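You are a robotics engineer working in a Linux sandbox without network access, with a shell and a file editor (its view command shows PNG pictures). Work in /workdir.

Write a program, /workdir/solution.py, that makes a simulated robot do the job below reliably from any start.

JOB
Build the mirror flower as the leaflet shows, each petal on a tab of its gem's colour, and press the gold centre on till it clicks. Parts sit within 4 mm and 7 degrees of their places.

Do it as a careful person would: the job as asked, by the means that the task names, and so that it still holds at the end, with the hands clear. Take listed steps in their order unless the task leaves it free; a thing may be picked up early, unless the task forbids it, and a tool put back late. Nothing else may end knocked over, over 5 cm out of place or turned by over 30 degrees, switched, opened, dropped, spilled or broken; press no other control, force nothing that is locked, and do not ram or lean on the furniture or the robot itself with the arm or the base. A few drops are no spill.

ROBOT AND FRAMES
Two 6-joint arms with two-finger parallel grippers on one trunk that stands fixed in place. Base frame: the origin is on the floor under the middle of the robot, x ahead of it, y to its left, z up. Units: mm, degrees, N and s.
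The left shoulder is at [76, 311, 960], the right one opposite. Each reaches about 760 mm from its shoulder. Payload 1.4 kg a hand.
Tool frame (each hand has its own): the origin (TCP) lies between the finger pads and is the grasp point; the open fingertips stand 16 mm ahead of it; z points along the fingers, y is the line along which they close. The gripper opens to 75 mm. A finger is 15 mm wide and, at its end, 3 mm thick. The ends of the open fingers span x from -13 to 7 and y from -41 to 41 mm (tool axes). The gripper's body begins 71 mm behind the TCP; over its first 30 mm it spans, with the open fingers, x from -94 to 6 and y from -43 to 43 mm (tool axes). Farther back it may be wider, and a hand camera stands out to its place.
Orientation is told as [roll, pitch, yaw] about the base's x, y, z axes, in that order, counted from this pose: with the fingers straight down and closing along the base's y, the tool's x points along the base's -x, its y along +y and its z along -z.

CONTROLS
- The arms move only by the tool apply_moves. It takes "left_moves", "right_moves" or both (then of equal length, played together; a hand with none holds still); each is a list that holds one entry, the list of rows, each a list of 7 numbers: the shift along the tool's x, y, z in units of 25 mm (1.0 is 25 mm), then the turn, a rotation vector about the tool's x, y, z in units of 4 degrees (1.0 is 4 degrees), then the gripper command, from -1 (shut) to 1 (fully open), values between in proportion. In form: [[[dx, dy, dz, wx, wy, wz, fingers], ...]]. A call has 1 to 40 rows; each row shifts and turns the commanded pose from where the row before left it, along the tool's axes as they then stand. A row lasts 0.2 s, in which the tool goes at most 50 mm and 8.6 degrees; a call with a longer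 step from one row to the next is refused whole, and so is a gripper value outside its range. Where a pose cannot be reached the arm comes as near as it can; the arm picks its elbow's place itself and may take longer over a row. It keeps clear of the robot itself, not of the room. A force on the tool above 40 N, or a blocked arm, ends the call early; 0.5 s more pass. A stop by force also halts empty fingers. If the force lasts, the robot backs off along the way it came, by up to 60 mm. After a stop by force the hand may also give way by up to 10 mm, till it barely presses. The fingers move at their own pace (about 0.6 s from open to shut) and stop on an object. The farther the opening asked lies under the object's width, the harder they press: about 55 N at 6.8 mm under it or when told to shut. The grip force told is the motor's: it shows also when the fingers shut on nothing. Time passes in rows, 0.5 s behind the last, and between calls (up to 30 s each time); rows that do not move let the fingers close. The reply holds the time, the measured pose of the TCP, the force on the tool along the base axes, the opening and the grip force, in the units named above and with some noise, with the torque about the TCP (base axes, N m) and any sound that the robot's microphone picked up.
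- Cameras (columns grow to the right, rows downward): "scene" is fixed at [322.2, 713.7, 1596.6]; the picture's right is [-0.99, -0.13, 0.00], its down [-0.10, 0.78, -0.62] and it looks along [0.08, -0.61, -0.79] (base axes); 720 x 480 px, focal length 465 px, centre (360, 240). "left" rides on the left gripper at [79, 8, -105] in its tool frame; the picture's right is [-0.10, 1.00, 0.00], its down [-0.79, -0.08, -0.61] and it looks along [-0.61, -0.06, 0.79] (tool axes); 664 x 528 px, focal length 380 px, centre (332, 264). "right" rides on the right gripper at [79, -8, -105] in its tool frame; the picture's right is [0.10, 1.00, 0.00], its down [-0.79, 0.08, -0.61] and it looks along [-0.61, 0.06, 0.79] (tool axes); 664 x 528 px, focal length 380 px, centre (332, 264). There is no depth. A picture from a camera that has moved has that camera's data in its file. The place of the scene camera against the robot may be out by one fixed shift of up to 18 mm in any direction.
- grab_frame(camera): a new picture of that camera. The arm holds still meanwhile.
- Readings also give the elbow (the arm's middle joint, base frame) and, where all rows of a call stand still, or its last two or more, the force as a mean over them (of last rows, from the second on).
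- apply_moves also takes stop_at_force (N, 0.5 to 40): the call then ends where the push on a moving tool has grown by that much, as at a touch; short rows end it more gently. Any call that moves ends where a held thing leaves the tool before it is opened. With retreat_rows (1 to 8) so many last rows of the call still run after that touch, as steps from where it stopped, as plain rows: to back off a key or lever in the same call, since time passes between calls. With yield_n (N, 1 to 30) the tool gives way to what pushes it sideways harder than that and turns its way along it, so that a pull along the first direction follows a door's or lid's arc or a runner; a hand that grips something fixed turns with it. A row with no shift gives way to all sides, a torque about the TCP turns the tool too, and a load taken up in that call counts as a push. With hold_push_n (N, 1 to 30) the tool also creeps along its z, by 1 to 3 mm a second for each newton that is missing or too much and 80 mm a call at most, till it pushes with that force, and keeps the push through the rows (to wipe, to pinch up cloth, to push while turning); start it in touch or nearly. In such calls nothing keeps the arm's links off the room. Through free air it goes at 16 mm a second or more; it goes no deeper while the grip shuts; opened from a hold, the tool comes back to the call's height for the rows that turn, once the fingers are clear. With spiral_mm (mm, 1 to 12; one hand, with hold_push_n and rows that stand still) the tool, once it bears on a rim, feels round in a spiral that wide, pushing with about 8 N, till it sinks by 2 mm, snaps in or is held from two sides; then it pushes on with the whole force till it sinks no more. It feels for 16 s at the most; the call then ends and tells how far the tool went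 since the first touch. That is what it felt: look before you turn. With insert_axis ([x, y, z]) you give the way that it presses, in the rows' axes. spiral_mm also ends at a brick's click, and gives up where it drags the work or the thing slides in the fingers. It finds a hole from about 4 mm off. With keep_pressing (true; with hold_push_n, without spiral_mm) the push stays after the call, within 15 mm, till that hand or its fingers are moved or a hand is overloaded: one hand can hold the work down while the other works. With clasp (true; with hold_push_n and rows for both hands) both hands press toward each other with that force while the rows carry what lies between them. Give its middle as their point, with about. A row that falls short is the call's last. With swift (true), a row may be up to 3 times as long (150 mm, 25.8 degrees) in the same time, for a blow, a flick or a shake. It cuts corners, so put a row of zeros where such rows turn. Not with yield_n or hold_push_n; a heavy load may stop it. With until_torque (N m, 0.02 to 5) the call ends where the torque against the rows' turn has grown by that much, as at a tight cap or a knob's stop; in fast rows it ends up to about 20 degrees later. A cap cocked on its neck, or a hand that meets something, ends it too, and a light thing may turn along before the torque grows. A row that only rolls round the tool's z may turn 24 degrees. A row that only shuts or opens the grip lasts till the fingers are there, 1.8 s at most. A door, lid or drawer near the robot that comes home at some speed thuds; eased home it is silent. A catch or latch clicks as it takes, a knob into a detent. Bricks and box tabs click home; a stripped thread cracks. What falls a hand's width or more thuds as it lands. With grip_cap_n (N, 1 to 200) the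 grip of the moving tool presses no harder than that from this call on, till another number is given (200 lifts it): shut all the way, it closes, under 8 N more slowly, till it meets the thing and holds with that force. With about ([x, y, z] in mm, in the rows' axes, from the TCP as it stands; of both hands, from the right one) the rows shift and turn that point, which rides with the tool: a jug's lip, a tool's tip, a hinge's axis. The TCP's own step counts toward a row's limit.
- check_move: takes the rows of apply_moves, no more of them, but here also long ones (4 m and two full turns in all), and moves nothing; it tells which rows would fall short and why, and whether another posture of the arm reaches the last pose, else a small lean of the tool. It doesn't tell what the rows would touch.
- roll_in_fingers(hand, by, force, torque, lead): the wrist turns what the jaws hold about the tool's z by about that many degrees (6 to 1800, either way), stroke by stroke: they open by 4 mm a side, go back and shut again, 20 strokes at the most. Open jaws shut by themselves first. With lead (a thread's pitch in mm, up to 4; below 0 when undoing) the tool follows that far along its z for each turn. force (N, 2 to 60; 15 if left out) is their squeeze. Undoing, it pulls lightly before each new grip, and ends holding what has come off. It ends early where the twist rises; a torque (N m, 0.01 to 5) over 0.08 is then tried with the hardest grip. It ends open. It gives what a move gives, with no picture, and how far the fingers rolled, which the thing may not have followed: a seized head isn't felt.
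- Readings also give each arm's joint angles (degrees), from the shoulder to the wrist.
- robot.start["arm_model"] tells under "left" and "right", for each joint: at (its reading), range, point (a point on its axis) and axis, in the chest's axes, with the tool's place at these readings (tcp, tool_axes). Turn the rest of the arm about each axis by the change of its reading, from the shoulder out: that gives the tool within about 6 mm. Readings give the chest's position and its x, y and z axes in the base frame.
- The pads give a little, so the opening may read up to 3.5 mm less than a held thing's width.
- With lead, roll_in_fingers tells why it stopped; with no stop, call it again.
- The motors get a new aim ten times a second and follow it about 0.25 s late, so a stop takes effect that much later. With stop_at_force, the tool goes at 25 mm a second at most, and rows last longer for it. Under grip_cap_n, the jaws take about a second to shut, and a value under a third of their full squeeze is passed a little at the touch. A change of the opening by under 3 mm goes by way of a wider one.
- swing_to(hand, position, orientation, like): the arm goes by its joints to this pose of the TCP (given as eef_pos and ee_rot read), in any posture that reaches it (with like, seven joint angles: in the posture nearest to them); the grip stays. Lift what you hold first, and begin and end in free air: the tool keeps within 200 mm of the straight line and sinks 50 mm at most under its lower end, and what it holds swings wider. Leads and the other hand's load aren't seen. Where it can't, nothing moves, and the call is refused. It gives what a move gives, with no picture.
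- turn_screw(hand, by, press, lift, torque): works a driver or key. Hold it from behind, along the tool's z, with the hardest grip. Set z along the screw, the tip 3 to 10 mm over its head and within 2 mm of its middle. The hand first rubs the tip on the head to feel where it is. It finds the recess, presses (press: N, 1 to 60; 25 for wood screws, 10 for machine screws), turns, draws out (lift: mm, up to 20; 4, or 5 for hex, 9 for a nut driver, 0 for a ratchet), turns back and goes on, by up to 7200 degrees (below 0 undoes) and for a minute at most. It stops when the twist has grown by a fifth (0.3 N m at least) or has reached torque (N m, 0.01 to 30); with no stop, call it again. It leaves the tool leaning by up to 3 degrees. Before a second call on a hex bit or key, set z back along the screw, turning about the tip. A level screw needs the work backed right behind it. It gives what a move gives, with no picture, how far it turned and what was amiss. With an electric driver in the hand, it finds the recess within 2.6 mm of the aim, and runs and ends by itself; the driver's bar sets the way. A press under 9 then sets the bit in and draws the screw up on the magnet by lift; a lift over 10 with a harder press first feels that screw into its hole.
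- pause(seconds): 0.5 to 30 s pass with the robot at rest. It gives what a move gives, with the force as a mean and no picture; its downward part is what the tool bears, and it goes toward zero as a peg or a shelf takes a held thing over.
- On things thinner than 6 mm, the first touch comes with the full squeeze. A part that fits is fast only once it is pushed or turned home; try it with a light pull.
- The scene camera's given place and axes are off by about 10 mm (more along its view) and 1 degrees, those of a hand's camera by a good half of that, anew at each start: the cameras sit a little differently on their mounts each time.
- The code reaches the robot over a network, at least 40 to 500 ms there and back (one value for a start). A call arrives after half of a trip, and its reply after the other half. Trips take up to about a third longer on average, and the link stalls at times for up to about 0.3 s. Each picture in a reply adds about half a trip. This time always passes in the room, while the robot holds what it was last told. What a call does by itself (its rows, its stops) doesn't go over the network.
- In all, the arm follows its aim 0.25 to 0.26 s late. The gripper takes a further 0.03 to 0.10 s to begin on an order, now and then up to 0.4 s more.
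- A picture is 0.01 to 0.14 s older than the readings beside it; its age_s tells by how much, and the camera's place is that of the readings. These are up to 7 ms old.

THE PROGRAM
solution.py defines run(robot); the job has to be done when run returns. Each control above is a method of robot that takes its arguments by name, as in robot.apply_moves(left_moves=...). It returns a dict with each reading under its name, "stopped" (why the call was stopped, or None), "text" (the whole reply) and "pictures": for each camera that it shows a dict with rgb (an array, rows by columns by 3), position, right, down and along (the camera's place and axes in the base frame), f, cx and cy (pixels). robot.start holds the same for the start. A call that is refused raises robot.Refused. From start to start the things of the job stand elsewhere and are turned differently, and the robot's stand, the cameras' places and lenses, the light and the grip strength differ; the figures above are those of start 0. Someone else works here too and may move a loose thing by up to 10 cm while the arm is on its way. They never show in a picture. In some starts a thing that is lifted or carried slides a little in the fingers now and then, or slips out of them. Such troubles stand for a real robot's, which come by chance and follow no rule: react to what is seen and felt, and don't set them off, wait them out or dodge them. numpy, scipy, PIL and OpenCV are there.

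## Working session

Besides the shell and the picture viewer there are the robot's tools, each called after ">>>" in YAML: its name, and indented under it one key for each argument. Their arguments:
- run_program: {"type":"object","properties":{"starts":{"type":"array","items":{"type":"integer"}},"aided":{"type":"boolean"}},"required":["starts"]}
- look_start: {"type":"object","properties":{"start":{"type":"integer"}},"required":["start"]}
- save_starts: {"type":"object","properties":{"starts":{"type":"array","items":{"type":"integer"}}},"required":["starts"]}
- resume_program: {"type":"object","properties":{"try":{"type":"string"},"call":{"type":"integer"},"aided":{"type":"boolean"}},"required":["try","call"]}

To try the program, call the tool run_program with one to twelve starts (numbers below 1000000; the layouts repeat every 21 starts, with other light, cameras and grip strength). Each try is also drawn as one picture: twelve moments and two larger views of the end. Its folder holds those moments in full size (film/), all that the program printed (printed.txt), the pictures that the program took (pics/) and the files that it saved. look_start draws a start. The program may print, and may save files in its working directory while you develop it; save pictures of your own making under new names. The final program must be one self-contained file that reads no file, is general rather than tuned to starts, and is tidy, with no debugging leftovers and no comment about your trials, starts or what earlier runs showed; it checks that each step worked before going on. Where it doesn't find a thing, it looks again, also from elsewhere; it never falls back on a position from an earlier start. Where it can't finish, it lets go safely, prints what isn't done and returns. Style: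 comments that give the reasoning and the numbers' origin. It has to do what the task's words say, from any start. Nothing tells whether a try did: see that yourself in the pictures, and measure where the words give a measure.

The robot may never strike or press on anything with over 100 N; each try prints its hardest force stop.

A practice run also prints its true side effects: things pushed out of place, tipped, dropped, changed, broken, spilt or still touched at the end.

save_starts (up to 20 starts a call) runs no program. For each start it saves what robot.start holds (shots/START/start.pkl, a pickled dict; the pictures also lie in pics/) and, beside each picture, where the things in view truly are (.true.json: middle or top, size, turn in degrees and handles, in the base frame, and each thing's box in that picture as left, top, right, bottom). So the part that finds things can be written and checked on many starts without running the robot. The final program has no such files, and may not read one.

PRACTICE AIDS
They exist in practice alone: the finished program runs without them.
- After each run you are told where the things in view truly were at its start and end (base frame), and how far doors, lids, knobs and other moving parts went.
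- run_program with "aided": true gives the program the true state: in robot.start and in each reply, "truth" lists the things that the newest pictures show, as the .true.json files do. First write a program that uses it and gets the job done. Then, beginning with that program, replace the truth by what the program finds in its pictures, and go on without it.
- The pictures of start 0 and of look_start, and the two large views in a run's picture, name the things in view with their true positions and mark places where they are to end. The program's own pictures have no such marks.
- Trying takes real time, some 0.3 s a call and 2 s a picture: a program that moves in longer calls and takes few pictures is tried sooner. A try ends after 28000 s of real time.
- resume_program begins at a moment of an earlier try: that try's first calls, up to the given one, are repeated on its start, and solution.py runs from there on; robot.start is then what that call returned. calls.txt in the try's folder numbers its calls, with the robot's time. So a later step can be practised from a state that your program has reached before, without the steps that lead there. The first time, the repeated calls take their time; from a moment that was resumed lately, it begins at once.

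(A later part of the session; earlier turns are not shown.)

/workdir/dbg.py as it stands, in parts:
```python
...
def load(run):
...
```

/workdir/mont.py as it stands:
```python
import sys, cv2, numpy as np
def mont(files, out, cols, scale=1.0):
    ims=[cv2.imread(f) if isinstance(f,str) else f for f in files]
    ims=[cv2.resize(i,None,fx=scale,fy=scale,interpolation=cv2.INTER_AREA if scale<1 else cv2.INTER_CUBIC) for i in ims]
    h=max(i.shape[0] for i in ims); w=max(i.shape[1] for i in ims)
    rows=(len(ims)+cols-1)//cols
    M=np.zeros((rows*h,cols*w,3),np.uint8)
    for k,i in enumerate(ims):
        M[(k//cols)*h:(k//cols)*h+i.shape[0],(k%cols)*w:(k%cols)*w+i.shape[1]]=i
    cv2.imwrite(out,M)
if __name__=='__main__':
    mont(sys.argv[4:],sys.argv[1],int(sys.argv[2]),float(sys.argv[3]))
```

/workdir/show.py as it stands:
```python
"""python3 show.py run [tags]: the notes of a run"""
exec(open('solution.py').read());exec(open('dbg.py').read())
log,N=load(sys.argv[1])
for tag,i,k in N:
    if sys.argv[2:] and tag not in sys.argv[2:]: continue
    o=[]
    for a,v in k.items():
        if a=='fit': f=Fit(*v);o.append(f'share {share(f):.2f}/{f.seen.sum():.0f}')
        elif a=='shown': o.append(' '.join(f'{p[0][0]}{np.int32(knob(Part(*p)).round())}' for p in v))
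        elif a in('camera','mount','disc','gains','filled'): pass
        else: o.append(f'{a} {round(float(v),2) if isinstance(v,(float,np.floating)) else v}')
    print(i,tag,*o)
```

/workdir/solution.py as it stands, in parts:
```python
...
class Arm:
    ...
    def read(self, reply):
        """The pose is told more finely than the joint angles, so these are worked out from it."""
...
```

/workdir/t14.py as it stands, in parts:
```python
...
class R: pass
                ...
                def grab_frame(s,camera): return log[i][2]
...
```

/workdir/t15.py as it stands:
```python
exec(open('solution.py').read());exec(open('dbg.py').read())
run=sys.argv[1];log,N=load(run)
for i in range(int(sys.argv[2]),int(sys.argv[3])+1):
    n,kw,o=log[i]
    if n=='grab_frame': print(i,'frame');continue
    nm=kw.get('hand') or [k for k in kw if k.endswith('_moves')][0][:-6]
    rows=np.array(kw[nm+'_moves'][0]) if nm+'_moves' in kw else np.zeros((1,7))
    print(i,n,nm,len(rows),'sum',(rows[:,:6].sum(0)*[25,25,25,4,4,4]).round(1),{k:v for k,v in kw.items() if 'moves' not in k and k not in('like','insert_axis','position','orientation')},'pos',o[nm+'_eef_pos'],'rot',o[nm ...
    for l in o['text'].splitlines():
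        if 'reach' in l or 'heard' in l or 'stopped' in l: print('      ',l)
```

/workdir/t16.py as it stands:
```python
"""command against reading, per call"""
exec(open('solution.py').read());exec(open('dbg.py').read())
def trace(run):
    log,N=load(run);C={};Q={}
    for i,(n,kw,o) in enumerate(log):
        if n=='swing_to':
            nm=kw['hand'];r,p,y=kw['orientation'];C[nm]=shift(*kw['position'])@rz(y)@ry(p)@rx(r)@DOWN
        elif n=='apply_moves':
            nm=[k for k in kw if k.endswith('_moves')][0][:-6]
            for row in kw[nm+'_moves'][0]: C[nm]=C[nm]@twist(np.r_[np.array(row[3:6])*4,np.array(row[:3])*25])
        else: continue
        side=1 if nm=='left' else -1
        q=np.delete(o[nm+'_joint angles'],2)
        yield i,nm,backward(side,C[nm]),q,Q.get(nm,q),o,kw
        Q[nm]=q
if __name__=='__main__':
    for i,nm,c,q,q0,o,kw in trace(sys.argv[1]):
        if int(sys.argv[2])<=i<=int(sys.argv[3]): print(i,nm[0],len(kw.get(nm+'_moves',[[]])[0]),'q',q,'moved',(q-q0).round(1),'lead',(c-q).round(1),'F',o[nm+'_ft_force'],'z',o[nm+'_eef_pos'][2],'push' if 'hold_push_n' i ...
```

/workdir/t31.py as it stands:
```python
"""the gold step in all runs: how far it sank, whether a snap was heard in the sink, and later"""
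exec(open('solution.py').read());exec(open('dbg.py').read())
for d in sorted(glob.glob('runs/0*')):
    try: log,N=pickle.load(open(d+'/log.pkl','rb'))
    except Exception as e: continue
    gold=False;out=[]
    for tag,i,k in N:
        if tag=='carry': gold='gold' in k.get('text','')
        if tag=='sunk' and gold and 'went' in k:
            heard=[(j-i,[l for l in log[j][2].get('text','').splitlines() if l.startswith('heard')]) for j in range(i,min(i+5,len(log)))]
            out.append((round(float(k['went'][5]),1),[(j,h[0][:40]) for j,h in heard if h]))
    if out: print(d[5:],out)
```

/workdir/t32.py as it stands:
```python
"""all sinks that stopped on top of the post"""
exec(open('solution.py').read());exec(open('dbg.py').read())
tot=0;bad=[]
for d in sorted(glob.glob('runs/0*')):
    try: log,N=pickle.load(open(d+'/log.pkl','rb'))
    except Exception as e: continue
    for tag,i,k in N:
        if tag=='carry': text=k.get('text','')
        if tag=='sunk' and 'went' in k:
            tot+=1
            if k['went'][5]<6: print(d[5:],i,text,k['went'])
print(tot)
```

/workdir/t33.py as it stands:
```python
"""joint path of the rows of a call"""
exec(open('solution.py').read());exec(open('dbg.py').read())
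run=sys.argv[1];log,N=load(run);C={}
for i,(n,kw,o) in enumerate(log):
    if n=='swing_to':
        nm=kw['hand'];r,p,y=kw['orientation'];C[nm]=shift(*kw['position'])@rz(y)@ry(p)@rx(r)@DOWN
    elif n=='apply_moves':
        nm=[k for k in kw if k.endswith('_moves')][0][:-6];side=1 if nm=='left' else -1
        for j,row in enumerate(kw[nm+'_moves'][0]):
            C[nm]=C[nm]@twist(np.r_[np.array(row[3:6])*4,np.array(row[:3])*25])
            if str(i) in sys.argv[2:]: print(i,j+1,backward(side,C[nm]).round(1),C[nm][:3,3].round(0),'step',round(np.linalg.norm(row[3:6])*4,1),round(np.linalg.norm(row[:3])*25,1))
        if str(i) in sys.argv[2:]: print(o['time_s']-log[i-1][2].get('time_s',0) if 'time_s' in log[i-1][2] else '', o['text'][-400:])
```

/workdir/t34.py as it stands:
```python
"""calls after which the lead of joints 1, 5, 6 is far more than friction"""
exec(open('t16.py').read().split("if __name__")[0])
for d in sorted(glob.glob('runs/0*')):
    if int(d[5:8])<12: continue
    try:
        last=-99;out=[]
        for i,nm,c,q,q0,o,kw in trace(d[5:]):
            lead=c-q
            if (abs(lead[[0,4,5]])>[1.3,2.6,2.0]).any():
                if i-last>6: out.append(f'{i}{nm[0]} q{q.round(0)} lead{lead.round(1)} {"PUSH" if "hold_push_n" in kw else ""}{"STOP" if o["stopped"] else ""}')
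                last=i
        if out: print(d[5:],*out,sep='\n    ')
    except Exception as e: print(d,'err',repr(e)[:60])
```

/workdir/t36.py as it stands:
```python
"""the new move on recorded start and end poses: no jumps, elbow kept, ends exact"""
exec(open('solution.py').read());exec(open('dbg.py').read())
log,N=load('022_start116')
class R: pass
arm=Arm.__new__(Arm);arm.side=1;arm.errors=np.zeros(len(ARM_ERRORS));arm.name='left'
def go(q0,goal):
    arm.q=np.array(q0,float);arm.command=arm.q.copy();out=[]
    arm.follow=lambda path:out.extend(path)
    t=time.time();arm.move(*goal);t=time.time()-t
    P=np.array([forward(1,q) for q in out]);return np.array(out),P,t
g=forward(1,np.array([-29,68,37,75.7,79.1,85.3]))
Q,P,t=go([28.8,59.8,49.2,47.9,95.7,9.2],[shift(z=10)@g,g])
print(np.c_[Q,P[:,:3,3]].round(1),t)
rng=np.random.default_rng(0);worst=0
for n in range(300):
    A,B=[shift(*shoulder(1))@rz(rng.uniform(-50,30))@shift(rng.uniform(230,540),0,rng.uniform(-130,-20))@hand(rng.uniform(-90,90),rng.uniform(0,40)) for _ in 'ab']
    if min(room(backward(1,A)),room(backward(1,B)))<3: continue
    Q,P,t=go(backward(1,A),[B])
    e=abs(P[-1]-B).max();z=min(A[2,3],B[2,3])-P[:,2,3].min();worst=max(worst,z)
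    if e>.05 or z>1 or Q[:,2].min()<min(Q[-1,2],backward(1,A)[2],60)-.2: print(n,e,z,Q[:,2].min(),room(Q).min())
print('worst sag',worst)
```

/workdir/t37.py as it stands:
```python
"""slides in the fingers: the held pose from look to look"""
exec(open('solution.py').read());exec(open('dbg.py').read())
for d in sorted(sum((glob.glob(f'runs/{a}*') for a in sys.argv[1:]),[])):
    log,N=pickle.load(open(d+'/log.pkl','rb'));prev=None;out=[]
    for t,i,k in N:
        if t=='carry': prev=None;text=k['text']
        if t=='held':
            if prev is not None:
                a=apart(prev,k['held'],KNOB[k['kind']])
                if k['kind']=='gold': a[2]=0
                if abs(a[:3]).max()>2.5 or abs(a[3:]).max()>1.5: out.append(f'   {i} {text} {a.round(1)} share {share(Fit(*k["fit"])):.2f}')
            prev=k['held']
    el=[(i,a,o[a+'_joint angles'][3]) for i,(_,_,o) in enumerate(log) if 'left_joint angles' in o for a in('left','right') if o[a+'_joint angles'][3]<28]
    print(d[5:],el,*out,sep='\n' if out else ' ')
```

```bash
cd /workdir && python3 t15.py 025_start137 214 232; python3 t16.py 025_start137 214 232; python3 t33.py 025_start137 223 225; python3 show.py 025_start137 carry held travel sunk | head -80
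```

```text
214 apply_moves right 9 sum [ 15.6 -29.3  11.1   3.3  -0.1   1. ] {} pos [609.8, -132.0, 792.9] rot [4.2, -28.1, 52.9] F [-0.4, 0.7, 3.1] w 40.0 q [ 13.6  74.   30.4  55.7  69.3 -36.7]
215 apply_moves right 4 sum [21.4 14.5  1.8 -2.9  4.2  1.8] {} pos [593.4, -137.5, 768.2] rot [6.8, -24.4, 51.7] F [-4.4, 0.8, 1.3] w 39.8 q [ 13.6  75.5  32.3  56.8  69.7 -36.9]
216 apply_moves right 5 sum [-24.6  -8.9 -21.9   3.   -3.9  -1.8] {} pos [597.8, -136.7, 781.6] rot [5.5, -26.0, 52.2] F [-0.1, 0.9, -1.8] w 39.7 q [ 13.5  72.5  35.6  54.5  69.7 -36.9]
217 apply_moves right 4 sum [-9.9 -3.4  1.6  0.4 -2.5 -0.8] {} pos [610.9, -132.9, 788.1] rot [3.8, -28.1, 53.1] F [4.1, 1.8, -0.3] w 39.7 q [ 13.5  74.   31.7  54.3  69.5 -36.8]
218 apply_moves right 10 sum [ 6.1  4.4  7.6 -0.5  0.   1. ] {} pos [599.9, -135.3, 775.8] rot [4.8, -27.2, 52.5] F [-6.8, -1.6, -0.9] w 39.7 q [ 13.5  71.3  39.6  50.4  69.4 -36.8]
219 apply_moves right 4 sum [ 3.6 -1.8  8.1  0.2  0.  -0. ] {} pos [608.7, -132.8, 777.6] rot [3.5, -28.8, 53.2] F [-12.6, -2.1, 0.0] w 39.7 q [ 13.5  71.6  38.9  48.7  69.2 -36.7]
220 apply_moves right 4 sum [ 9.2  5.9  2.6 -1.1  1.5  0.9] {} pos [603.1, -133.7, 772.3] rot [4.6, -27.7, 52.5] F [-10.3, -1.9, -0.1] w 39.7 q [ 13.5  72.   39.1  49.6  69.3 -36.6]
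221 apply_moves right 4 sum [ 1.7 -2.8 -1.9  1.   0.6 -0. ] {} pos [601.3, -135.3, 766.2] rot [4.8, -27.1, 52.4] F [-6.7, -1.0, -0.9] w 39.7 q [ 13.5  72.5  39.4  49.4  69.6 -36.6]
222 apply_moves right 3 sum [0. 0. 0. 0. 0. 0.] {} pos [600.9, -135.4, 766.3] rot [4.7, -27.1, 52.4] F [-3.1, -0.9, 0.3] w 18.9 q [ 13.5  72.1  40.1  49.   69.6 -36.6]
223 apply_moves right 9 sum [-34.3   3.7 -64.7   0.9  -1.2  -0.6] {} pos [606.6, -134.4, 828.8] rot [4.0, -28.0, 52.7] F [12.8, 3.0, -0.9] w 18.9 q [ 13.5  71.7  27.   61.4  69.5 -36.6]
224 frame
225 apply_moves right 19 sum [ 18.8 152.3  50.2  25.3   3.3  39. ] {} pos [518.0, -59.2, 814.2] rot [-12.8, -21.5, 11.8] F [-5.2, -13.0, 7.3] w 18.9 q [ 32.3  57.8  56.9  49.4 109.4  20.2]
226 swing_to right 1 sum [0. 0. 0. 0. 0. 0.] {'hand': 'right'} pos [519.8, -63.3, 814.6] rot [-13.7, -21.7, 12.0] F [0.9, 0.0, -0.3] w 18.9 q [ 32.1  57.9  56.9  49.4 110.3  19.9]
227 apply_moves right 2 sum [0. 0. 0. 0. 0. 0.] {} pos [520.0, -63.9, 815.0] rot [-13.8, -21.7, 12.0] F [2.5, 0.6, 1.2] w 18.9 q [ 32.   57.8  57.   49.4 110.3  19.9]
228 frame
229 apply_moves right 18 sum [ -4.6  74.   19.8 -12.8  -3.3   3.8] {} pos [518.8, -59.4, 810.7] rot [-13.0, -21.3, 11.7] F [-7.8, -15.9, 8.6] w 18.9 q [ 32.2  58.6  56.4  49.5 109.6  20.3]
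230 apply_moves right 8 sum [ 0.2  2.2 -9.4  3.4 -0.4 -2.2] {} pos [519.4, -58.3, 811.4] rot [-15.7, -21.3, 13.0] F [-11.9, -20.7, 5.9] w 18.9 q [ 33.1  60.1  53.6  51.6 112.   20.2]
231 apply_moves right 8 sum [-1.5  0.3 -3.8  1.4 -0.  -0.6] {} pos [519.8, -57.6, 812.0] rot [-17.5, -20.8, 13.8] F [-5.1, -15.1, 6.7] w 18.9 q [ 33.6  61.8  50.4  54.1 113.5  20.1]
232 apply_moves right 8 sum [-1.5  0.2 -3.6  1.   0.3 -0.4] {} pos [520.4, -56.4, 813.9] rot [-18.4, -20.8, 14.3] F [-12.7, -20.2, 5.6] w 18.9 q [ 33.9  62.6  48.6  55.4 114.2  20.1]
214 r 9 q [ 13.6  74.   30.4  55.7  69.3 -36.7] moved [-1.4  5.1 -5.8 -0.3  0.2 -0.3] lead [-0.5  0.5  3.  -2.6  0.7 -0.8] F [-0.4, 0.7, 3.1] z 792.9 
215 r 4 q [ 13.6  75.5  32.3  56.8  69.7 -36.9] moved [ 0.   1.5  1.9  1.1  0.4 -0.2] lead [-0.5 -0.   1.1  0.7  0.5 -0.6] F [-4.4, 0.8, 1.3] z 768.2 
216 r 5 q [ 13.5  72.5  35.6  54.5  69.7 -36.9] moved [-0.1 -3.   3.3 -2.3  0.   0. ] lead [-0.4  0.1 -2.2  0.6  0.5 -0.6] F [-0.1, 0.9, -1.8] z 781.6 
217 r 4 q [ 13.5  74.   31.7  54.3  69.5 -36.8] moved [ 0.   1.5 -3.9 -0.2 -0.2  0.1] lead [-0.4 -1.4  1.7 -1.6 -0.6 -0.7] F [4.1, 1.8, -0.3] z 788.1 
218 r 10 q [ 13.5  71.3  39.6  50.4  69.4 -36.8] moved [ 0.  -2.7  7.9 -3.9 -0.1  0. ] lead [-0.3  0.3 -2.  -0.6 -0.8  0.4] F [-6.8, -1.6, -0.9] z 775.8 
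219 r 4 q [ 13.5  71.6  38.9  48.7  69.2 -36.7] moved [ 0.   0.3 -0.7 -1.7 -0.2  0.1] lead [-0.3  1.  -1.3 -0.1 -0.4  0.3] F [-12.6, -2.1, 0.0] z 777.6 
220 r 4 q [ 13.5  72.   39.1  49.6  69.3 -36.6] moved [0.  0.4 0.2 0.9 0.1 0.1] lead [-0.3  1.2 -1.5  0.5 -0.5  0.3] F [-10.3, -1.9, -0.1] z 772.3 
221 r 4 q [ 13.5  72.5  39.4  49.4  69.6 -36.6] moved [ 0.   0.5  0.3 -0.2  0.3  0. ] lead [-0.3  0.6 -1.8  0.7  0.3  0.3] F [-6.7, -1.0, -0.9] z 766.2 
222 r 3 q [ 13.5  72.1  40.1  49.   69.6 -36.6] moved [ 0.  -0.4  0.7 -0.4  0.   0. ] lead [-0.3  1.  -2.5  1.1  0.3  0.3] F [-3.1, -0.9, 0.3] z 766.3 
223 r 9 q [ 13.5  71.7  27.   61.4  69.5 -36.6] moved [  0.   -0.4 -13.1  12.4  -0.1   0. ] lead [-0.3 -3.4  3.8 -1.4  0.4  0.3] F [12.8, 3.0, -0.9] z 828.8 
225 r 19 q [ 32.3  57.8  56.9  49.4 109.4  20.2] moved [ 18.8 -13.9  29.9 -12.   39.9  56.8] lead [ 2.8  3.2 -0.8 -8.1 -7.1  4.6] F [-5.2, -13.0, 7.3] z 814.2 
226 r 0 q [ 32.1  57.9  56.9  49.4 110.3  19.9] moved [-0.2  0.1  0.   0.   0.9 -0.3] lead [ 0.2 -0.  -0.   0.  -0.9  0.3] F [0.9, 0.0, -0.3] z 814.6 
227 r 2 q [ 32.   57.8  57.   49.4 110.3  19.9] moved [-0.1 -0.1  0.1  0.   0.   0. ] lead [ 0.3  0.1 -0.1  0.  -0.9  0.3] F [2.5, 0.6, 1.2] z 815.0 
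229 r 18 q [ 32.2  58.6  56.4  49.5 109.6  20.3] moved [ 0.2  0.8 -0.6  0.1 -0.7  0.4] lead [ 3.1  3.2 -1.3 -9.7 -9.8  4.5] F [-7.8, -15.9, 8.6] z 810.7 
230 r 8 q [ 33.1  60.1  53.6  51.6 112.   20.2] moved [ 0.9  1.5 -2.8  2.1  2.4 -0.1] lead [ 3.7  2.6 -1.2 -8.5 -8.4  3.9] F [-11.9, -20.7, 5.9] z 811.4 
231 r 8 q [ 33.6  61.8  50.4  54.1 113.5  20.1] moved [ 0.5  1.7 -3.2  2.5  1.5 -0.1] lead [ 3.7  2.  -0.5 -9.  -8.4  4. ] F [-5.1, -15.1, 6.7] z 812.0 
232 r 8 q [ 33.9  62.6  48.6  55.4 114.2  20.1] moved [ 0.3  0.8 -1.8  1.3  0.7  0. ] lead [ 3.6  2.7 -1.8 -7.8 -8.3  4. ] F [-12.7, -20.2, 5.6] z 813.9 
223 1 [ 13.2  71.7  38.7  50.7  69.9 -36.3] [ 603. -139.  776.] step 0.3 8.2
223 2 [ 13.2  69.2  37.6  52.3  69.9 -36.3] [ 608. -138.  804.] step 1.9 28.2
223 3 [ 13.2  68.8  35.6  54.7  69.9 -36.3] [ 608. -138.  817.] step 0.0 12.6
223 4 [ 13.2  68.6  33.1  57.4  69.9 -36.3] [ 607. -138.  829.] step 0.0 12.7
223 5 [ 13.2  69.   30.8  59.6  69.9 -36.3] [ 606. -138.  835.] step 0.4 5.9
223 6 [ 13.2  68.3  30.8  60.   69.9 -36.3] [ 606. -138.  842.] step 0.4 6.9
223 7 [ 13.2  68.3  30.8  60.   69.9 -36.3] [ 606. -138.  842.] step 0.0 0.0
223 8 [ 13.2  68.3  30.8  60.   69.9 -36.3] [ 606. -138.  842.] step 0.0 0.0
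223 9 [ 13.2  68.3  30.8  60.   69.9 -36.3] [ 606. -138.  842.] step 0.0 0.0
2.5 e: [12.8, 3.0, -0.9]
right_mean force: [8.92, 1.99, -2.06]
right_wrist_torque: [0.02, -0.06, 0.03]
right_width: 18.9
right_grip_force: 54.9
right_joint angles: [13.5, 71.7, 0.0, 27.0, 61.4, 69.5, -36.6]
right_elbow: [324.9, -235.4, 1041.7]
right joints allow a turn about the tool's z of: [10.0, -80.0]
chest position: [0.1, 0.2, 960.2]
chest axes: [[1.0, 0.0, 0.0], [0.0, 1.0, 0.0], [0.0, 0.0, 1.0]]
225 1 [ 14.5  67.3  32.6  57.6  71.  -35.1] [ 608. -127.  844.] step 1.5 11.6
225 2 [ 15.2  66.9  33.4  56.4  72.  -32.7] [ 607. -121.  844.] step 1.7 6.1
225 3 [ 16.5  64.5  38.1  53.   73.8 -28.9] [ 603. -112.  844.] step 2.8 9.8
225 4 [ 18.1  62.2  42.8  49.6  76.2 -24. ] [ 597. -101.  844.] step 3.7 12.9
225 5 [ 20.1  60.2  46.8  46.5  79.2 -18.2] [590. -87. 844.] step 4.4 15.3
225 6 [ 22.3  58.5  50.1  44.   82.6 -11.8] [581. -73. 844.] step 4.9 17.0
225 7 [24.6 57.2 52.5 42.4 86.2 -5.2] [572. -58. 844.] step 5.2 17.8
225 8 [27.  56.4 54.  41.6 89.9  1.4] [563. -43. 844.] step 5.2 17.7
225 9 [29.2 56.  54.6 41.7 93.4  7.7] [553. -29. 844.] step 4.9 16.7
225 10 [31.2 55.9 54.7 44.6 96.5 13.4] [536. -22. 842.] step 5.0 18.5
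225 11 [32.8 56.5 52.6 45.6 99.  18.1] [534.  -9. 847.] step 3.9 14.4
225 12 [ 34.1  57.7  52.1  46.5 100.8  21.7] [527.  -3. 838.] step 3.0 13.6
225 13 [ 34.8  58.8  51.7  47.2 101.9  24. ] [521.   0. 829.] step 2.0 10.7
225 14 [ 35.1  59.3  51.6  47.4 102.3  24.8] [519.   1. 826.] step 0.7 4.0
225 15 [ 35.1  60.5  54.8  43.1 102.3  24.8] [519.   1. 802.] step 0.1 23.9
225 16 [ 35.1  61.   56.1  41.3 102.3  24.8] [518.   1. 792.] step 0.0 9.8
225 17 [ 35.1  61.   56.1  41.3 102.3  24.8] [518.   1. 792.] step 0.0 0.0
225 18 [ 35.1  61.   56.1  41.3 102.3  24.8] [518.   1. 792.] step 0.0 0.0
225 19 [ 35.1  61.   56.1  41.3 102.3  24.8] [518.   1. 792.] step 0.0 0.0
 .3]
right_mean force: [-3.75, -11.88, 7.23]
right_wrist_torque: [-0.14, 0.28, 0.27]
right_width: 18.9
right_grip_force: 55.2
right_joint angles: [32.3, 57.8, 0.0, 56.9, 49.4, 109.4, 20.2]
right_elbow: [265.2, -171.0, 1101.5]
right joints allow a turn about the tool's z of: [90.0, -140.0]
chest position: [0.0, 0.0, 960.2]
chest axes: [[1.0, 0.0, 0.0001], [0.0, 1.0, 0.0002], [-0.0001, -0.0002, 1.0]]
18 travel off [ 0.51  0.96  0.31 -0.5   0.43  0.24]
20 travel off [-0.06 -0.6   0.26  0.08 -0.01 -0.03]
36 travel off [ 0.14  0.68  0.17 -0.   -0.27 -0.09]
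37 carry text left red [366.54 556.99 765.54] -> 2 turn -15 lean 0 tilt 0/1
38 travel off [ 0.24 -0.11  0.18 -0.27 -0.3   0.18]
44 held kind red share 0.89/307 held [[ -0.96   0.27   0.01  83.81]
 [  0.27   0.96  -0.   -22.85]
 [ -0.01  -0.    -1.    23.04]
 [  0.     0.     0.     1.  ]]
46 travel off [ 0.08 -0.08 -0.1   0.24  0.62  0.09]
47 held kind red share 0.71/308 held [[ -0.96   0.27   0.01  83.84]
 [  0.27   0.96  -0.   -22.78]
 [ -0.01  -0.    -1.    23.06]
 [  0.     0.     0.     1.  ]]
49 held kind red share 0.67/308 held [[ -0.96   0.27   0.01  83.86]
 [  0.27   0.96  -0.   -22.74]
 [ -0.01  -0.    -1.    23.06]
 [  0.     0.     0.     1.  ]]
50 sunk went [-0.18 -0.45  0.02  1.76 -1.02 10.61]
54 carry text left red [337.14 259.15 766.59] -> 6 turn 75 lean 0 tilt 0/1
56 travel off [-0.18 -0.53 -0.28  0.27 -0.45  0.21]
63 held kind red share 0.95/282 held [[-0.24 -0.97  0.01 21.71]
 [-0.97  0.24  0.   83.54]
 [-0.01 -0.01 -1.   23.17]
 [ 0.    0.    0.    1.  ]]
64 travel off [-0.22  0.07 -0.15  0.2   0.39  0.31]
65 held kind red share 0.66/281 held [[-0.24 -0.97  0.01 21.71]
 [-0.97  0.24  0.   83.55]
 [-0.01 -0.01 -1.   23.17]
 [ 0.    0.    0.    1.  ]]
70 held kind red share 0.72/281 held [[-0.24 -0.97  0.01 21.73]
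 [-0.97  0.24  0.   83.55]
 [-0.01 -0.01 -1.   23.15]
 [ 0.    0.    0.    1.  ]]
71 sunk went [ 0.4  -0.2  -0.11  1.42 -0.51 10.91]
75 carry text left red [380.17 378.56 766.67] -> 8 turn 15 lean 20 tilt 0/1
76 travel off [ 0.51 -0.93  0.45 -0.4   0.34  0.4 ]
82 held kind red share 0.85/288 held [[-0.92 -0.22 -0.34 84.19]
 [-0.23  0.97  0.   19.98]
 [ 0.33  0.08 -0.94 -4.21]
 [ 0.    0.    0.    1.  ]]
83 travel off [-0.12  0.09 -0.05  0.14 -0.2  -0.03]
84 held kind red share 0.73/289 held [[-0.92 -0.22 -0.34 84.17]
 [-0.23  0.97  0.   20.08]
 [ 0.33  0.08 -0.94 -4.22]
 [ 0.    0.    0.    1.  ]]
89 held kind red share 0.72/288 held [[-0.92 -0.22 -0.34 84.14]
 [-0.23  0.97  0.   20.2 ]
 [ 0.33  0.08 -0.94 -4.22]
 [ 0.    0.    0.    1.  ]]
90 sunk went [ 0.61  0.1  -0.19  0.58  1.44 11.89]
94 carry text left red [532.77 299.62 767.04] -> 0 turn -15 lean 20 tilt 0/1
95 travel off [ 0.39 -0.14  0.05 -0.02 -0.16  0.12]
102 held kind red share 0.89/296 held [[ -0.91   0.24  -0.34  85.52]
 [  0.26   0.97  -0.01 -22.07]
 [  0.33  -0.09  -0.94  -5.1 ]
 [  0.     0.     0.     1.  ]]
103 travel off [-0.35  0.33 -0.32  0.04 -0.33 -0.21]
104 held kind red share 0.73/296 held [[ -0.91   0.24  -0.34  85.53]
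 [  0.26   0.97  -0.01 -22.1 ]
 [  0.33  -0.09  -0.94  -5.1 ]
 [  0.     0.     0.     1.  ]]
110 held kind red share 0.66/297 held [[ -0.91   0.24  -0.34  85.54]
 [  0.26   0.97  -0.01 -22.1 ]
 [  0.33  -0.09  -0.94  -5.1 ]
 [  0.     0.     0.     1.  ]]
112 held kind red share 0.65/297 held [[ -0.91   0.24  -0.34  85.55]
 [  0.26   0.97  -0.01 -22.09]
 [  0.33  -0.09  -0.94  -5.09]
 [  0.     0.     0.     1.  ]]
113 sunk went [ 0.69  0.3   0.27  0.19  0.37 12.08]
117 carry text left red [514.67 494.06 767.75] -> 4 turn -75 lean 0 tilt 0/13
118 travel off [ 0.11 -3.32  1.31 -0.69  0.19  0.16]
127 held kind red share 0.92/277 held [[ -0.28   0.96   0.03  24.2 ]
 [  0.96   0.28   0.   -82.48]
 [ -0.01   0.03  -1.    23.31]
 [  0.     0.     0.     1.  ]]
128 travel off [-0.01 -0.1  -0.06  0.05  0.07 -0.1 ]
129 held kind red share 0.79/277 held [[ -0.28   0.96   0.03  24.16]
 [  0.96   0.28   0.   -82.49]Traceback (most recent call last):
  File "/workdir/show.py", line 12, in <module>
    print(i,tag,*o)
    ~~~~~^^^^^^^^^^
BrokenPipeError: [Errno 32] Broken pipe
```

```bash
cd /workdir && cat t23.py; python3 t23.py 025_start137:217 025_start137:224 025_start137:228 016_start53:240 016_start53:242 016_start53:244; python3 t15.py 016_start53 232 248; python3 t33.py 016_start53 241
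```

```text
"""whole pictures: t23.py run:i ..."""
exec(open('solution.py').read());exec(open('dbg.py').read())
ims=[];L={}
for a in sys.argv[1:]:
    run,i=a.split(':');i=int(i)
    if run not in L: L[run]=load(run)
    log,N=L[run];pic=Picture(shot(log,i),ONE)
    items=[(PART[k['kind']],k['fit'][0]) for t,j,k in N if j==i and t=='blob']
    ims.append(label(draw(pic,items,1),a))
mont(ims,'v.png',3,1)
232 apply_moves right 4 sum [11.4  3.9 -4.6 -0.2  3.1  1. ] {} pos [604.6, -134.8, 788.6] rot [5.0, -27.1, 52.8] F [-0.8, 0.4, 1.2] w 39.9 q [ 13.4  73.9  31.4  56.3  69.2 -37.2]
233 apply_moves right 4 sum [-0.   0.1 -0.2  0.  -0.   0.1] {} pos [605.2, -134.9, 786.9] rot [5.0, -27.0, 53.1] F [-0.4, 1.0, 2.1] w 39.9 q [ 13.4  74.6  30.3  56.8  69.2 -37.5]
234 apply_moves right 10 sum [-13.7  -8.6  -4.6   3.   -3.2  -0.3] {} pos [608.5, -134.8, 784.8] rot [3.5, -28.3, 53.4] F [-0.9, -0.7, 0.0] w 39.9 q [ 13.4  72.   36.4  51.4  69.5 -37.2]
235 apply_moves right 4 sum [12.   7.3 16.  -2.3  0.7  0.8] {} pos [606.5, -134.7, 775.2] rot [4.2, -28.0, 53.1] F [0.7, 1.1, 1.8] w 39.9 q [ 13.4  72.7  37.1  50.6  69.2 -37.1]
236 apply_moves right 4 sum [-0.7  0.8 -0.1 -0.2 -0.2 -0.3] {} pos [606.5, -133.5, 773.0] rot [4.6, -28.1, 52.7] F [-0.7, 0.7, 1.4] w 39.9 q [ 13.4  73.1  36.9  50.5  68.9 -36.8]
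237 apply_moves right 4 sum [ 7.7  0.8 -1.   0.1  1.7  0. ] {} pos [603.9, -136.1, 767.0] rot [4.7, -27.2, 52.5] F [0.9, 1.0, 0.6] w 39.9 q [ 13.4  73.6  36.9  50.6  69.5 -36.9]
238 apply_moves right 3 sum [0. 0. 0. 0. 0. 0.] {} pos [604.3, -136.0, 766.9] rot [4.7, -27.2, 52.5] F [-1.8, 0.7, 1.0] w 19.0 q [ 13.4  73.9  36.4  50.9  69.4 -36.8]
239 apply_moves right 9 sum [-42.8  -0.  -69.3   1.9  -2.5  -1.1] {} pos [608.1, -135.4, 826.6] rot [3.9, -28.1, 52.9] F [12.4, 3.9, -1.9] w 19.0 q [ 13.3  72.7  25.4  62.   69.4 -36.9]
240 frame
241 apply_moves right 19 sum [ 20.7 152.8  48.6  25.8   3.1  39.4] {} pos [509.9, -68.7, 794.8] rot [-14.2, -19.7, 11.3] F [-13.8, -19.0, 2.5] w 19.0 q [ 32.   58.6  59.9  48.  110.2  20.8]
242 frame
243 apply_moves right 21 sum [-5.5 15.7 -0.7 -3.6 -0.5  0.3] {} pos [511.5, -67.2, 794.8] rot [-14.5, -19.0, 11.5] F [-14.3, -21.9, 3.7] w 19.0 q [ 32.1  60.1  56.9  50.2 110.2  20.8]
244 apply_moves right 8 sum [  0.6   1.8 -13.8   3.7  -0.4  -2.3] {} pos [511.2, -65.9, 797.5] rot [-17.7, -19.1, 13.1] F [-13.0, -21.3, 2.6] w 19.0 q [ 33.2  61.4  54.4  52.5 113.1  20.7]
245 apply_moves right 8 sum [-1.8 -0.6 -5.6  1.6 -0.3 -0.6] {} pos [511.2, -64.9, 799.9] rot [-19.5, -18.9, 14.0] F [-11.9, -20.0, 2.9] w 19.0 q [ 33.8  62.4  52.2  54.3 114.7  20.6]
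246 apply_moves right 8 sum [-1.4 -0.7 -4.9  0.9  0.1 -0.4] {} pos [511.2, -64.0, 801.4] rot [-20.5, -18.4, 14.5] F [-9.1, -19.3, 3.2] w 19.0 q [ 34.1  63.6  49.6  56.5 115.4  20.6]
247 apply_moves right 8 sum [-1.3 -0.8 -4.5  0.6  0.3 -0.3] {} pos [511.6, -63.3, 803.1] rot [-21.1, -17.8, 14.8] F [-7.2, -17.7, 2.6] w 19.0 q [ 34.2  65.1  46.4  59.  115.7  20.6]
248 frame
241 1 [ 14.3  69.   29.6  58.8  70.9 -35.3] [ 611. -128.  843.] step 1.6 10.8
241 2 [ 15.   67.5  32.6  56.6  72.  -32.9] [ 609. -123.  843.] step 1.7 6.0
241 3 [ 16.3  65.   37.7  53.   73.7 -29.2] [ 605. -114.  842.] step 2.8 9.9
241 4 [ 17.9  62.5  42.6  49.3  76.1 -24.2] [ 599. -102.  842.] step 3.7 13.0
241 5 [ 19.9  60.3  46.9  46.1  79.1 -18.4] [591. -89. 842.] step 4.4 15.5
241 6 [ 22.1  58.5  50.4  43.5  82.5 -12. ] [583. -74. 842.] step 4.9 17.1
241 7 [24.5 57.2 53.  41.7 86.2 -5.4] [574. -59. 843.] step 5.2 17.9
241 8 [26.8 56.2 54.6 40.8 89.9  1.2] [564. -44. 843.] step 5.2 17.8
241 9 [29.1 55.7 55.4 40.8 93.4  7.4] [554. -30. 844.] step 4.9 16.8
241 10 [31.1 55.5 55.6 43.7 96.5 13.1] [537. -23. 842.] step 5.0 18.9
241 11 [32.8 55.7 53.8 44.6 99.1 17.8] [535. -10. 849.] step 3.9 15.3
241 12 [ 34.   56.6  53.2  45.5 101.   21.4] [528.  -3. 843.] step 2.8 11.0
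241 13 [ 34.8  57.6  52.8  46.2 102.1  23.7] [523.   1. 836.] step 1.9 9.4
241 14 [ 35.1  57.9  52.7  46.4 102.5  24.5] [522.   2. 833.] step 0.7 3.6
241 15 [ 35.1  60.   55.8  42.2 102.5  24.5] [519.   0. 802.] step 0.9 31.6
241 16 [ 35.1  60.5  57.1  40.4 102.5  24.5] [519.  -0. 792.] step 0.0 9.5
241 17 [ 35.1  60.5  57.1  40.4 102.5  24.5] [519.  -0. 792.] step 0.0 0.0
241 18 [ 35.1  60.5  57.1  40.4 102.5  24.5] [519.  -0. 792.] step 0.0 0.0
241 19 [ 35.1  60.5  57.1  40.4 102.5  24.5] [519.  -0. 792.] step 0.0 0.0
 5]
right_mean force: [-9.1, -15.51, 4.68]
right_wrist_torque: [0.03, -0.01, 0.18]
right_width: 19.0
right_grip_force: 55.3
right_joint angles: [32.0, 58.6, 0.0, 59.9, 48.0, 110.2, 20.8]
right_elbow: [267.9, -169.0, 1098.5]
right joints allow a turn about the tool's z of: [90.0, -140.0]
chest position: [-0.1, -0.1, 960.1]
chest axes: [[1.0, 0.0, 0.0001], [0.0, 1.0, 0.0002], [-0.0001, -0.0002, 1.0]]
```

View /workdir/v.png

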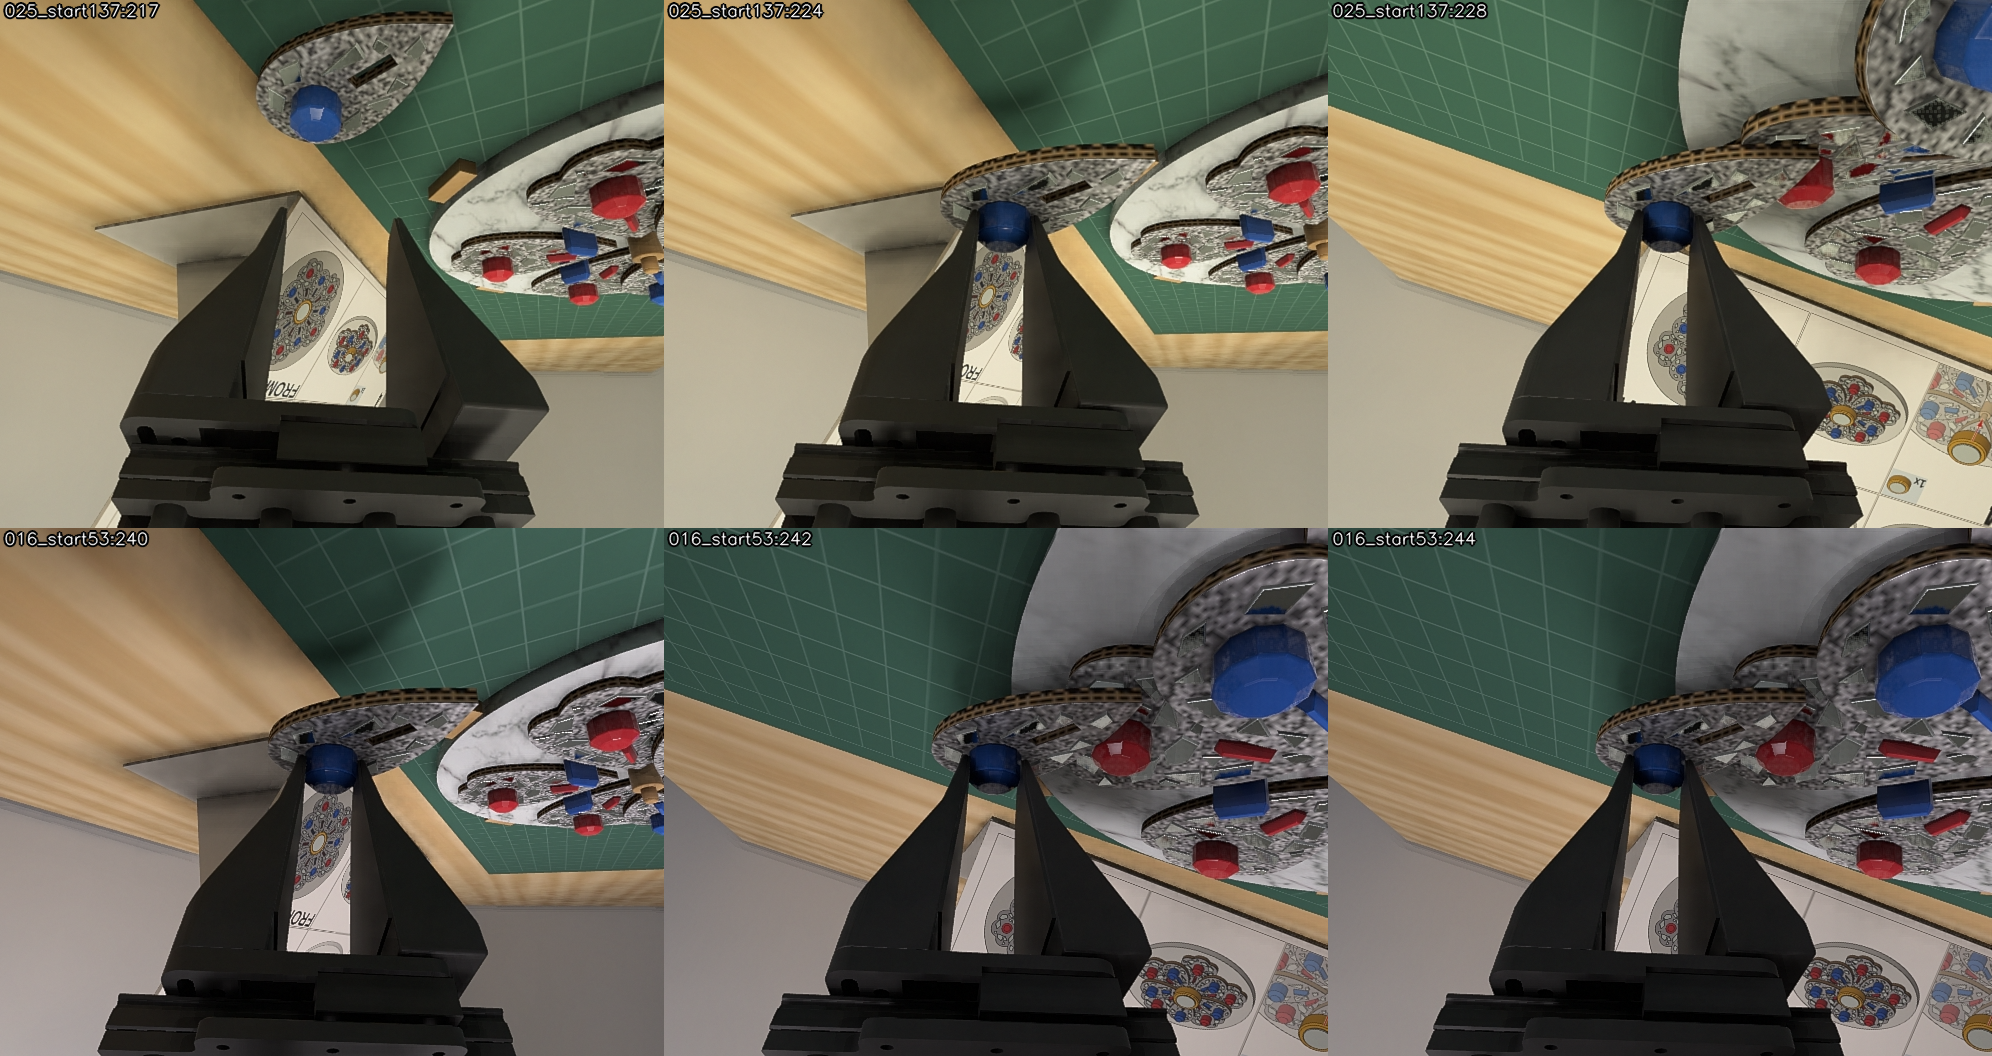

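```bash
cd /workdir && cp solution.py dev_build_025.py && sed -n 220,232p runs/025_start137/calls.txt | cut -c1-150 && python3 - <<'E'
exec(open('dev_build_025.py').read());exec(open('dbg.py').read())
log,N=load('025_start137')
rows=log[225][1]['right_moves']
open('solution.py','w').write(f"def run(robot):\n    print(robot.start.get('right_eef_pos'))\n    o=robot.apply_moves(right_moves={rows!r})\n    print(o['text'])\n")
E
sed -i "s/open('solution.py')/open('dev_build.py')/" show.py t15.py t16.py t23.py t31.py t32.py t33.py t34.py t36.py t37.py t_plan.py; cp dev_build_025.py dev_build.py; cat t36.py
```

```text
220 496.9 s apply_moves
221 498.3 s apply_moves
222 499.8 s apply_moves
223 502.3 s apply_moves
224 502.4 s grab_frame
225 507.2 s apply_moves
226 508.1 s swing_to
227 509.2 s apply_moves
228 509.4 s grab_frame
229 514.0 s apply_moves
230 516.4 s apply_moves
231 518.6 s apply_moves
232 520.9 s apply_moves
"""the new move on recorded start and end poses: no jumps, elbow kept, ends exact"""
exec(open('dev_build.py').read());exec(open('dbg.py').read())
log,N=load('022_start116')
class R: pass
arm=Arm.__new__(Arm);arm.side=1;arm.errors=np.zeros(len(ARM_ERRORS));arm.name='left'
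def go(q0,goal):
    arm.q=np.array(q0,float);arm.command=arm.q.copy();out=[]
    arm.follow=lambda path:out.extend(path)
    t=time.time();arm.move(*goal);t=time.time()-t
    P=np.array([forward(1,q) for q in out]);return np.array(out),P,t
g=forward(1,np.array([-29,68,37,75.7,79.1,85.3]))
Q,P,t=go([28.8,59.8,49.2,47.9,95.7,9.2],[shift(z=10)@g,g])
print(np.c_[Q,P[:,:3,3]].round(1),t)
rng=np.random.default_rng(0);worst=0
for n in range(300):
    A,B=[shift(*shoulder(1))@rz(rng.uniform(-50,30))@shift(rng.uniform(230,540),0,rng.uniform(-130,-20))@hand(rng.uniform(-90,90),rng.uniform(0,40)) for _ in 'ab']
    if min(room(backward(1,A)),room(backward(1,B)))<3: continue
    Q,P,t=go(backward(1,A),[B])
    e=abs(P[-1]-B).max();z=min(A[2,3],B[2,3])-P[:,2,3].min();worst=max(worst,z)
    if e>.05 or z>1 or Q[:,2].min()<min(Q[-1,2],backward(1,A)[2],60)-.2: print(n,e,z,Q[:,2].min(),room(Q).min())
print('worst sag',worst)
```

>>> resume_program:
  try: "025_start137"
  call: 224

```text
start 137: the program ran to its end; ended at 504 s after 1 calls; force stops 0; side effects: flower narrow is still touched; flower narrow does not stay where it was left; picture: runs/026_start137/film.png
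truly, at the start (base frame, mm): large flower petal middle [382.0, 559.0, 750.0], turned -134.0 degrees; large flower petal middle [382.0, 375.0, 758.0], turned -130.0 degrees; large flower petal middle [369.0, 244.0, 758.0], turned 90.0 degrees; large flower petal middle [566.0, 474.0, 757.0], turned 102.0 degrees; large flower petal middle [535.0, 272.0, 758.0], turned -96.0 degrees; small flower petal middle [425.0, -138.0, 758.0], turned -62.0 degrees; small flower petal middle [428.0, -291.0, 758.0], turned 170.0 degrees; small flower petal middle [326.0, -330.0, 758.0], turned 48.0 degrees; small flower petal middle [585.0, -130.0, 758.0], turned -78.0 degrees; small flower petal middle [618.0, -344.0, 758.0], turned 76.0 degrees; gold flower centre middle [318.0, -166.0, 755.0], turned -88.0 degrees; marble disc middle [467.0, 50.0, 765.0], turned -90.0 degrees; green project board middle [455.0, 50.0, 748.0], turned -90.0 degrees; flower leaflet middle [768.0, 146.0, 873.0], turned -95.0 degrees
truly, at the end (base frame, mm): large flower petal middle [491.0, -1.0, 780.0], turned -157.0 degrees; large flower petal middle [415.0, 13.0, 768.0], turned 128.0 degrees; large flower petal middle [413.0, 90.0, 768.0], turned 57.0 degrees; large flower petal middle [533.0, 54.0, 768.0], turned -88.0 degrees; small flower petal middle [449.0, 105.0, 775.0], turned 18.0 degrees; small flower petal middle [444.0, 5.0, 786.0], turned 172.0 degrees; small flower petal middle [513.0, -49.0, 801.0], turned -129.0 degrees; gold flower centre middle [318.0, -166.0, 755.0], turned -88.0 degrees; marble disc middle [467.0, 52.0, 765.0], turned -89.0 degrees; green project board middle [455.0, 50.0, 748.0], turned -90.0 degrees; flower leaflet middle [768.0, 146.0, 873.0],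 turned -95.0 degrees
[607.7, -134.5, 833.9]
time_s: 504.4
left_eef_pos: [261.0, 480.9, 937.1]
left_ee_rot: [3.2, -3.2, 13.6]
left_ft_force: [5.1, 1.9, -0.6]
left_mean force: [4.47, 2.74, 0.13]
left_wrist_torque: [0.01, -0.15, 0.02]
left_width: 75.1
left_grip_force: 0.1
left_joint angles: [-37.3, 5.1, 0.0, 108.7, 62.0, 91.6, -23.6]
left_elbow: [93.4, 324.5, 1219.8]
right_eef_pos: [521.6, -59.0, 816.4]
right_ee_rot: [-13.1, -22.2, 11.9]
right_ft_force: [-0.4, -9.5, 7.3]
right_mean force: [-0.67, -9.66, 8.17]
right_wrist_torque: [-0.18, 0.27, 0.29]
right_width: 18.9
right_grip_force: 54.7
right_joint angles: [32.3, 58.0, 0.0, 56.2, 49.3, 109.9, 20.0]
right_elbow: [267.1, -170.9, 1101.9]
right joints allow a turn about the tool's z of: [90.0, -140.0]
chest position: [0.0, 0.0, 960.2]
chest axes: [[1.0, 0.0, 0.0001], [0.0, 1.0, 0.0002], [-0.0001, -0.0002, 1.0]]
```

```bash
cd /workdir && ls runs/026_start137 runs/026_start137/film; cat runs/026_start137/calls.txt | tail -3
```

```text
runs/026_start137:
calls.txt
film
film.png
pics
printed.txt
solution.py

runs/026_start137/film:
00_0s.png
01_36s.png
02_54s.png
03_91s.png
04_127s.png
05_158s.png
06_201s.png
07_238s.png
08_295s.png
09_367s.png
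10_430s.png
11_504s.png
223 499.7 s apply_moves
224 499.8 s grab_frame
225 504.4 s apply_moves
```

View /workdir/runs/026_start137/film.png

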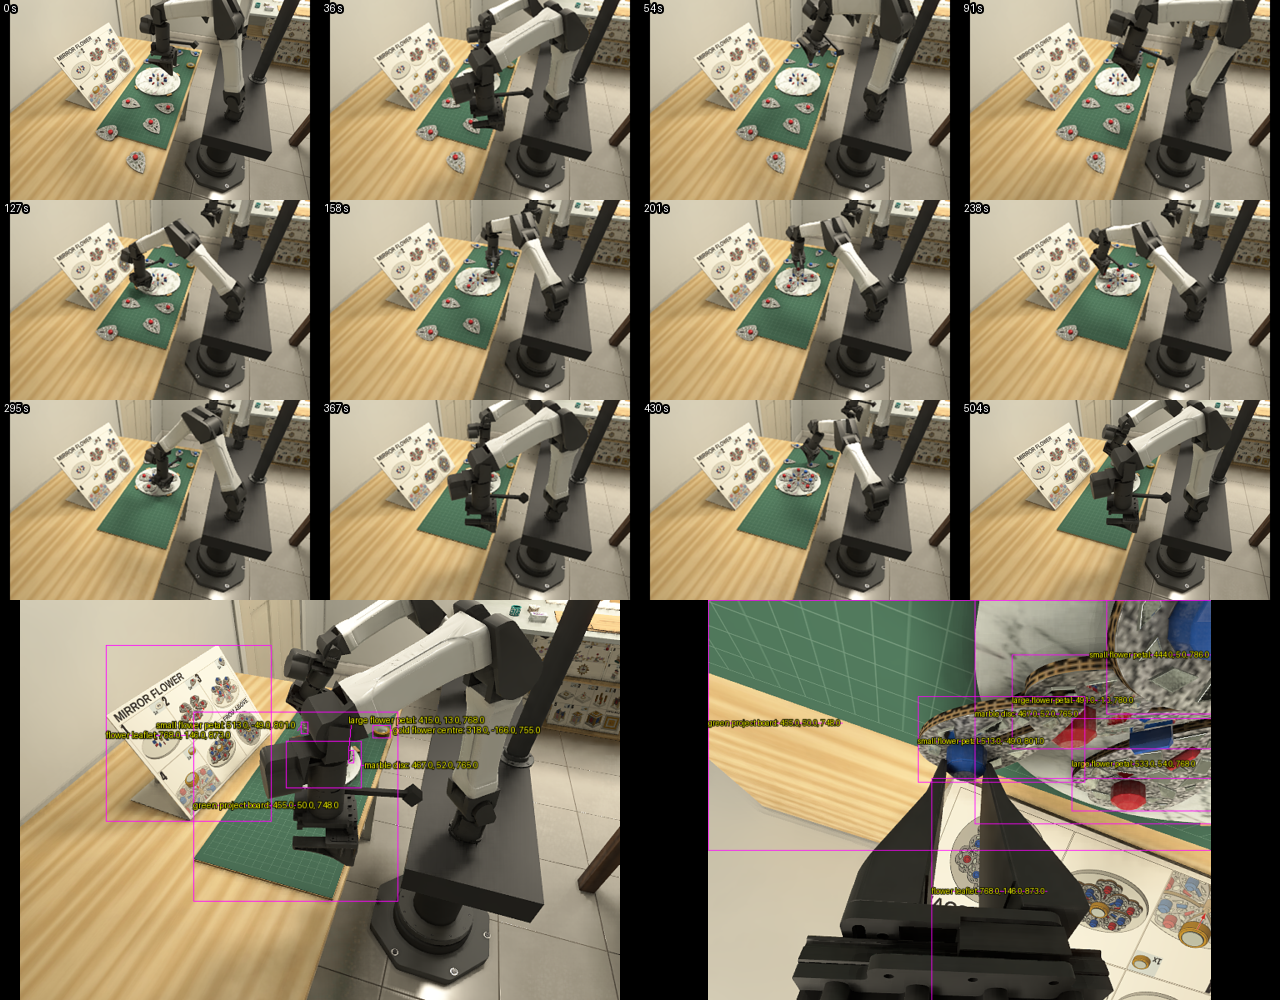

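```bash
cd /workdir && cat > mk_cut.py <<'E'
import sys
exec(open('dev_build.py').read());exec(open('dbg.py').read())
log,N=load('025_start137')
rows=log[225][1]['right_moves'][0]
cuts=[int(a) for a in sys.argv[1:]]
parts=[rows[a:b] for a,b in zip([0]+cuts,cuts)]
open('solution.py','w').write(f'''def run(robot):
    def tell(o): print(o['time_s'],o['right_eef_pos'],o['right_ee_rot'],o['right_joint angles'],o['right_ft_force'])
    tell(robot.start)
    for part in {parts!r}:
        tell(robot.apply_moves(right_moves=[part]))
    for _ in range(3): tell(robot.pause(seconds=.5))
    robot.grab_frame(camera='right')
''')
E
python3 mk_cut.py 6
```

```text
(no output)
```

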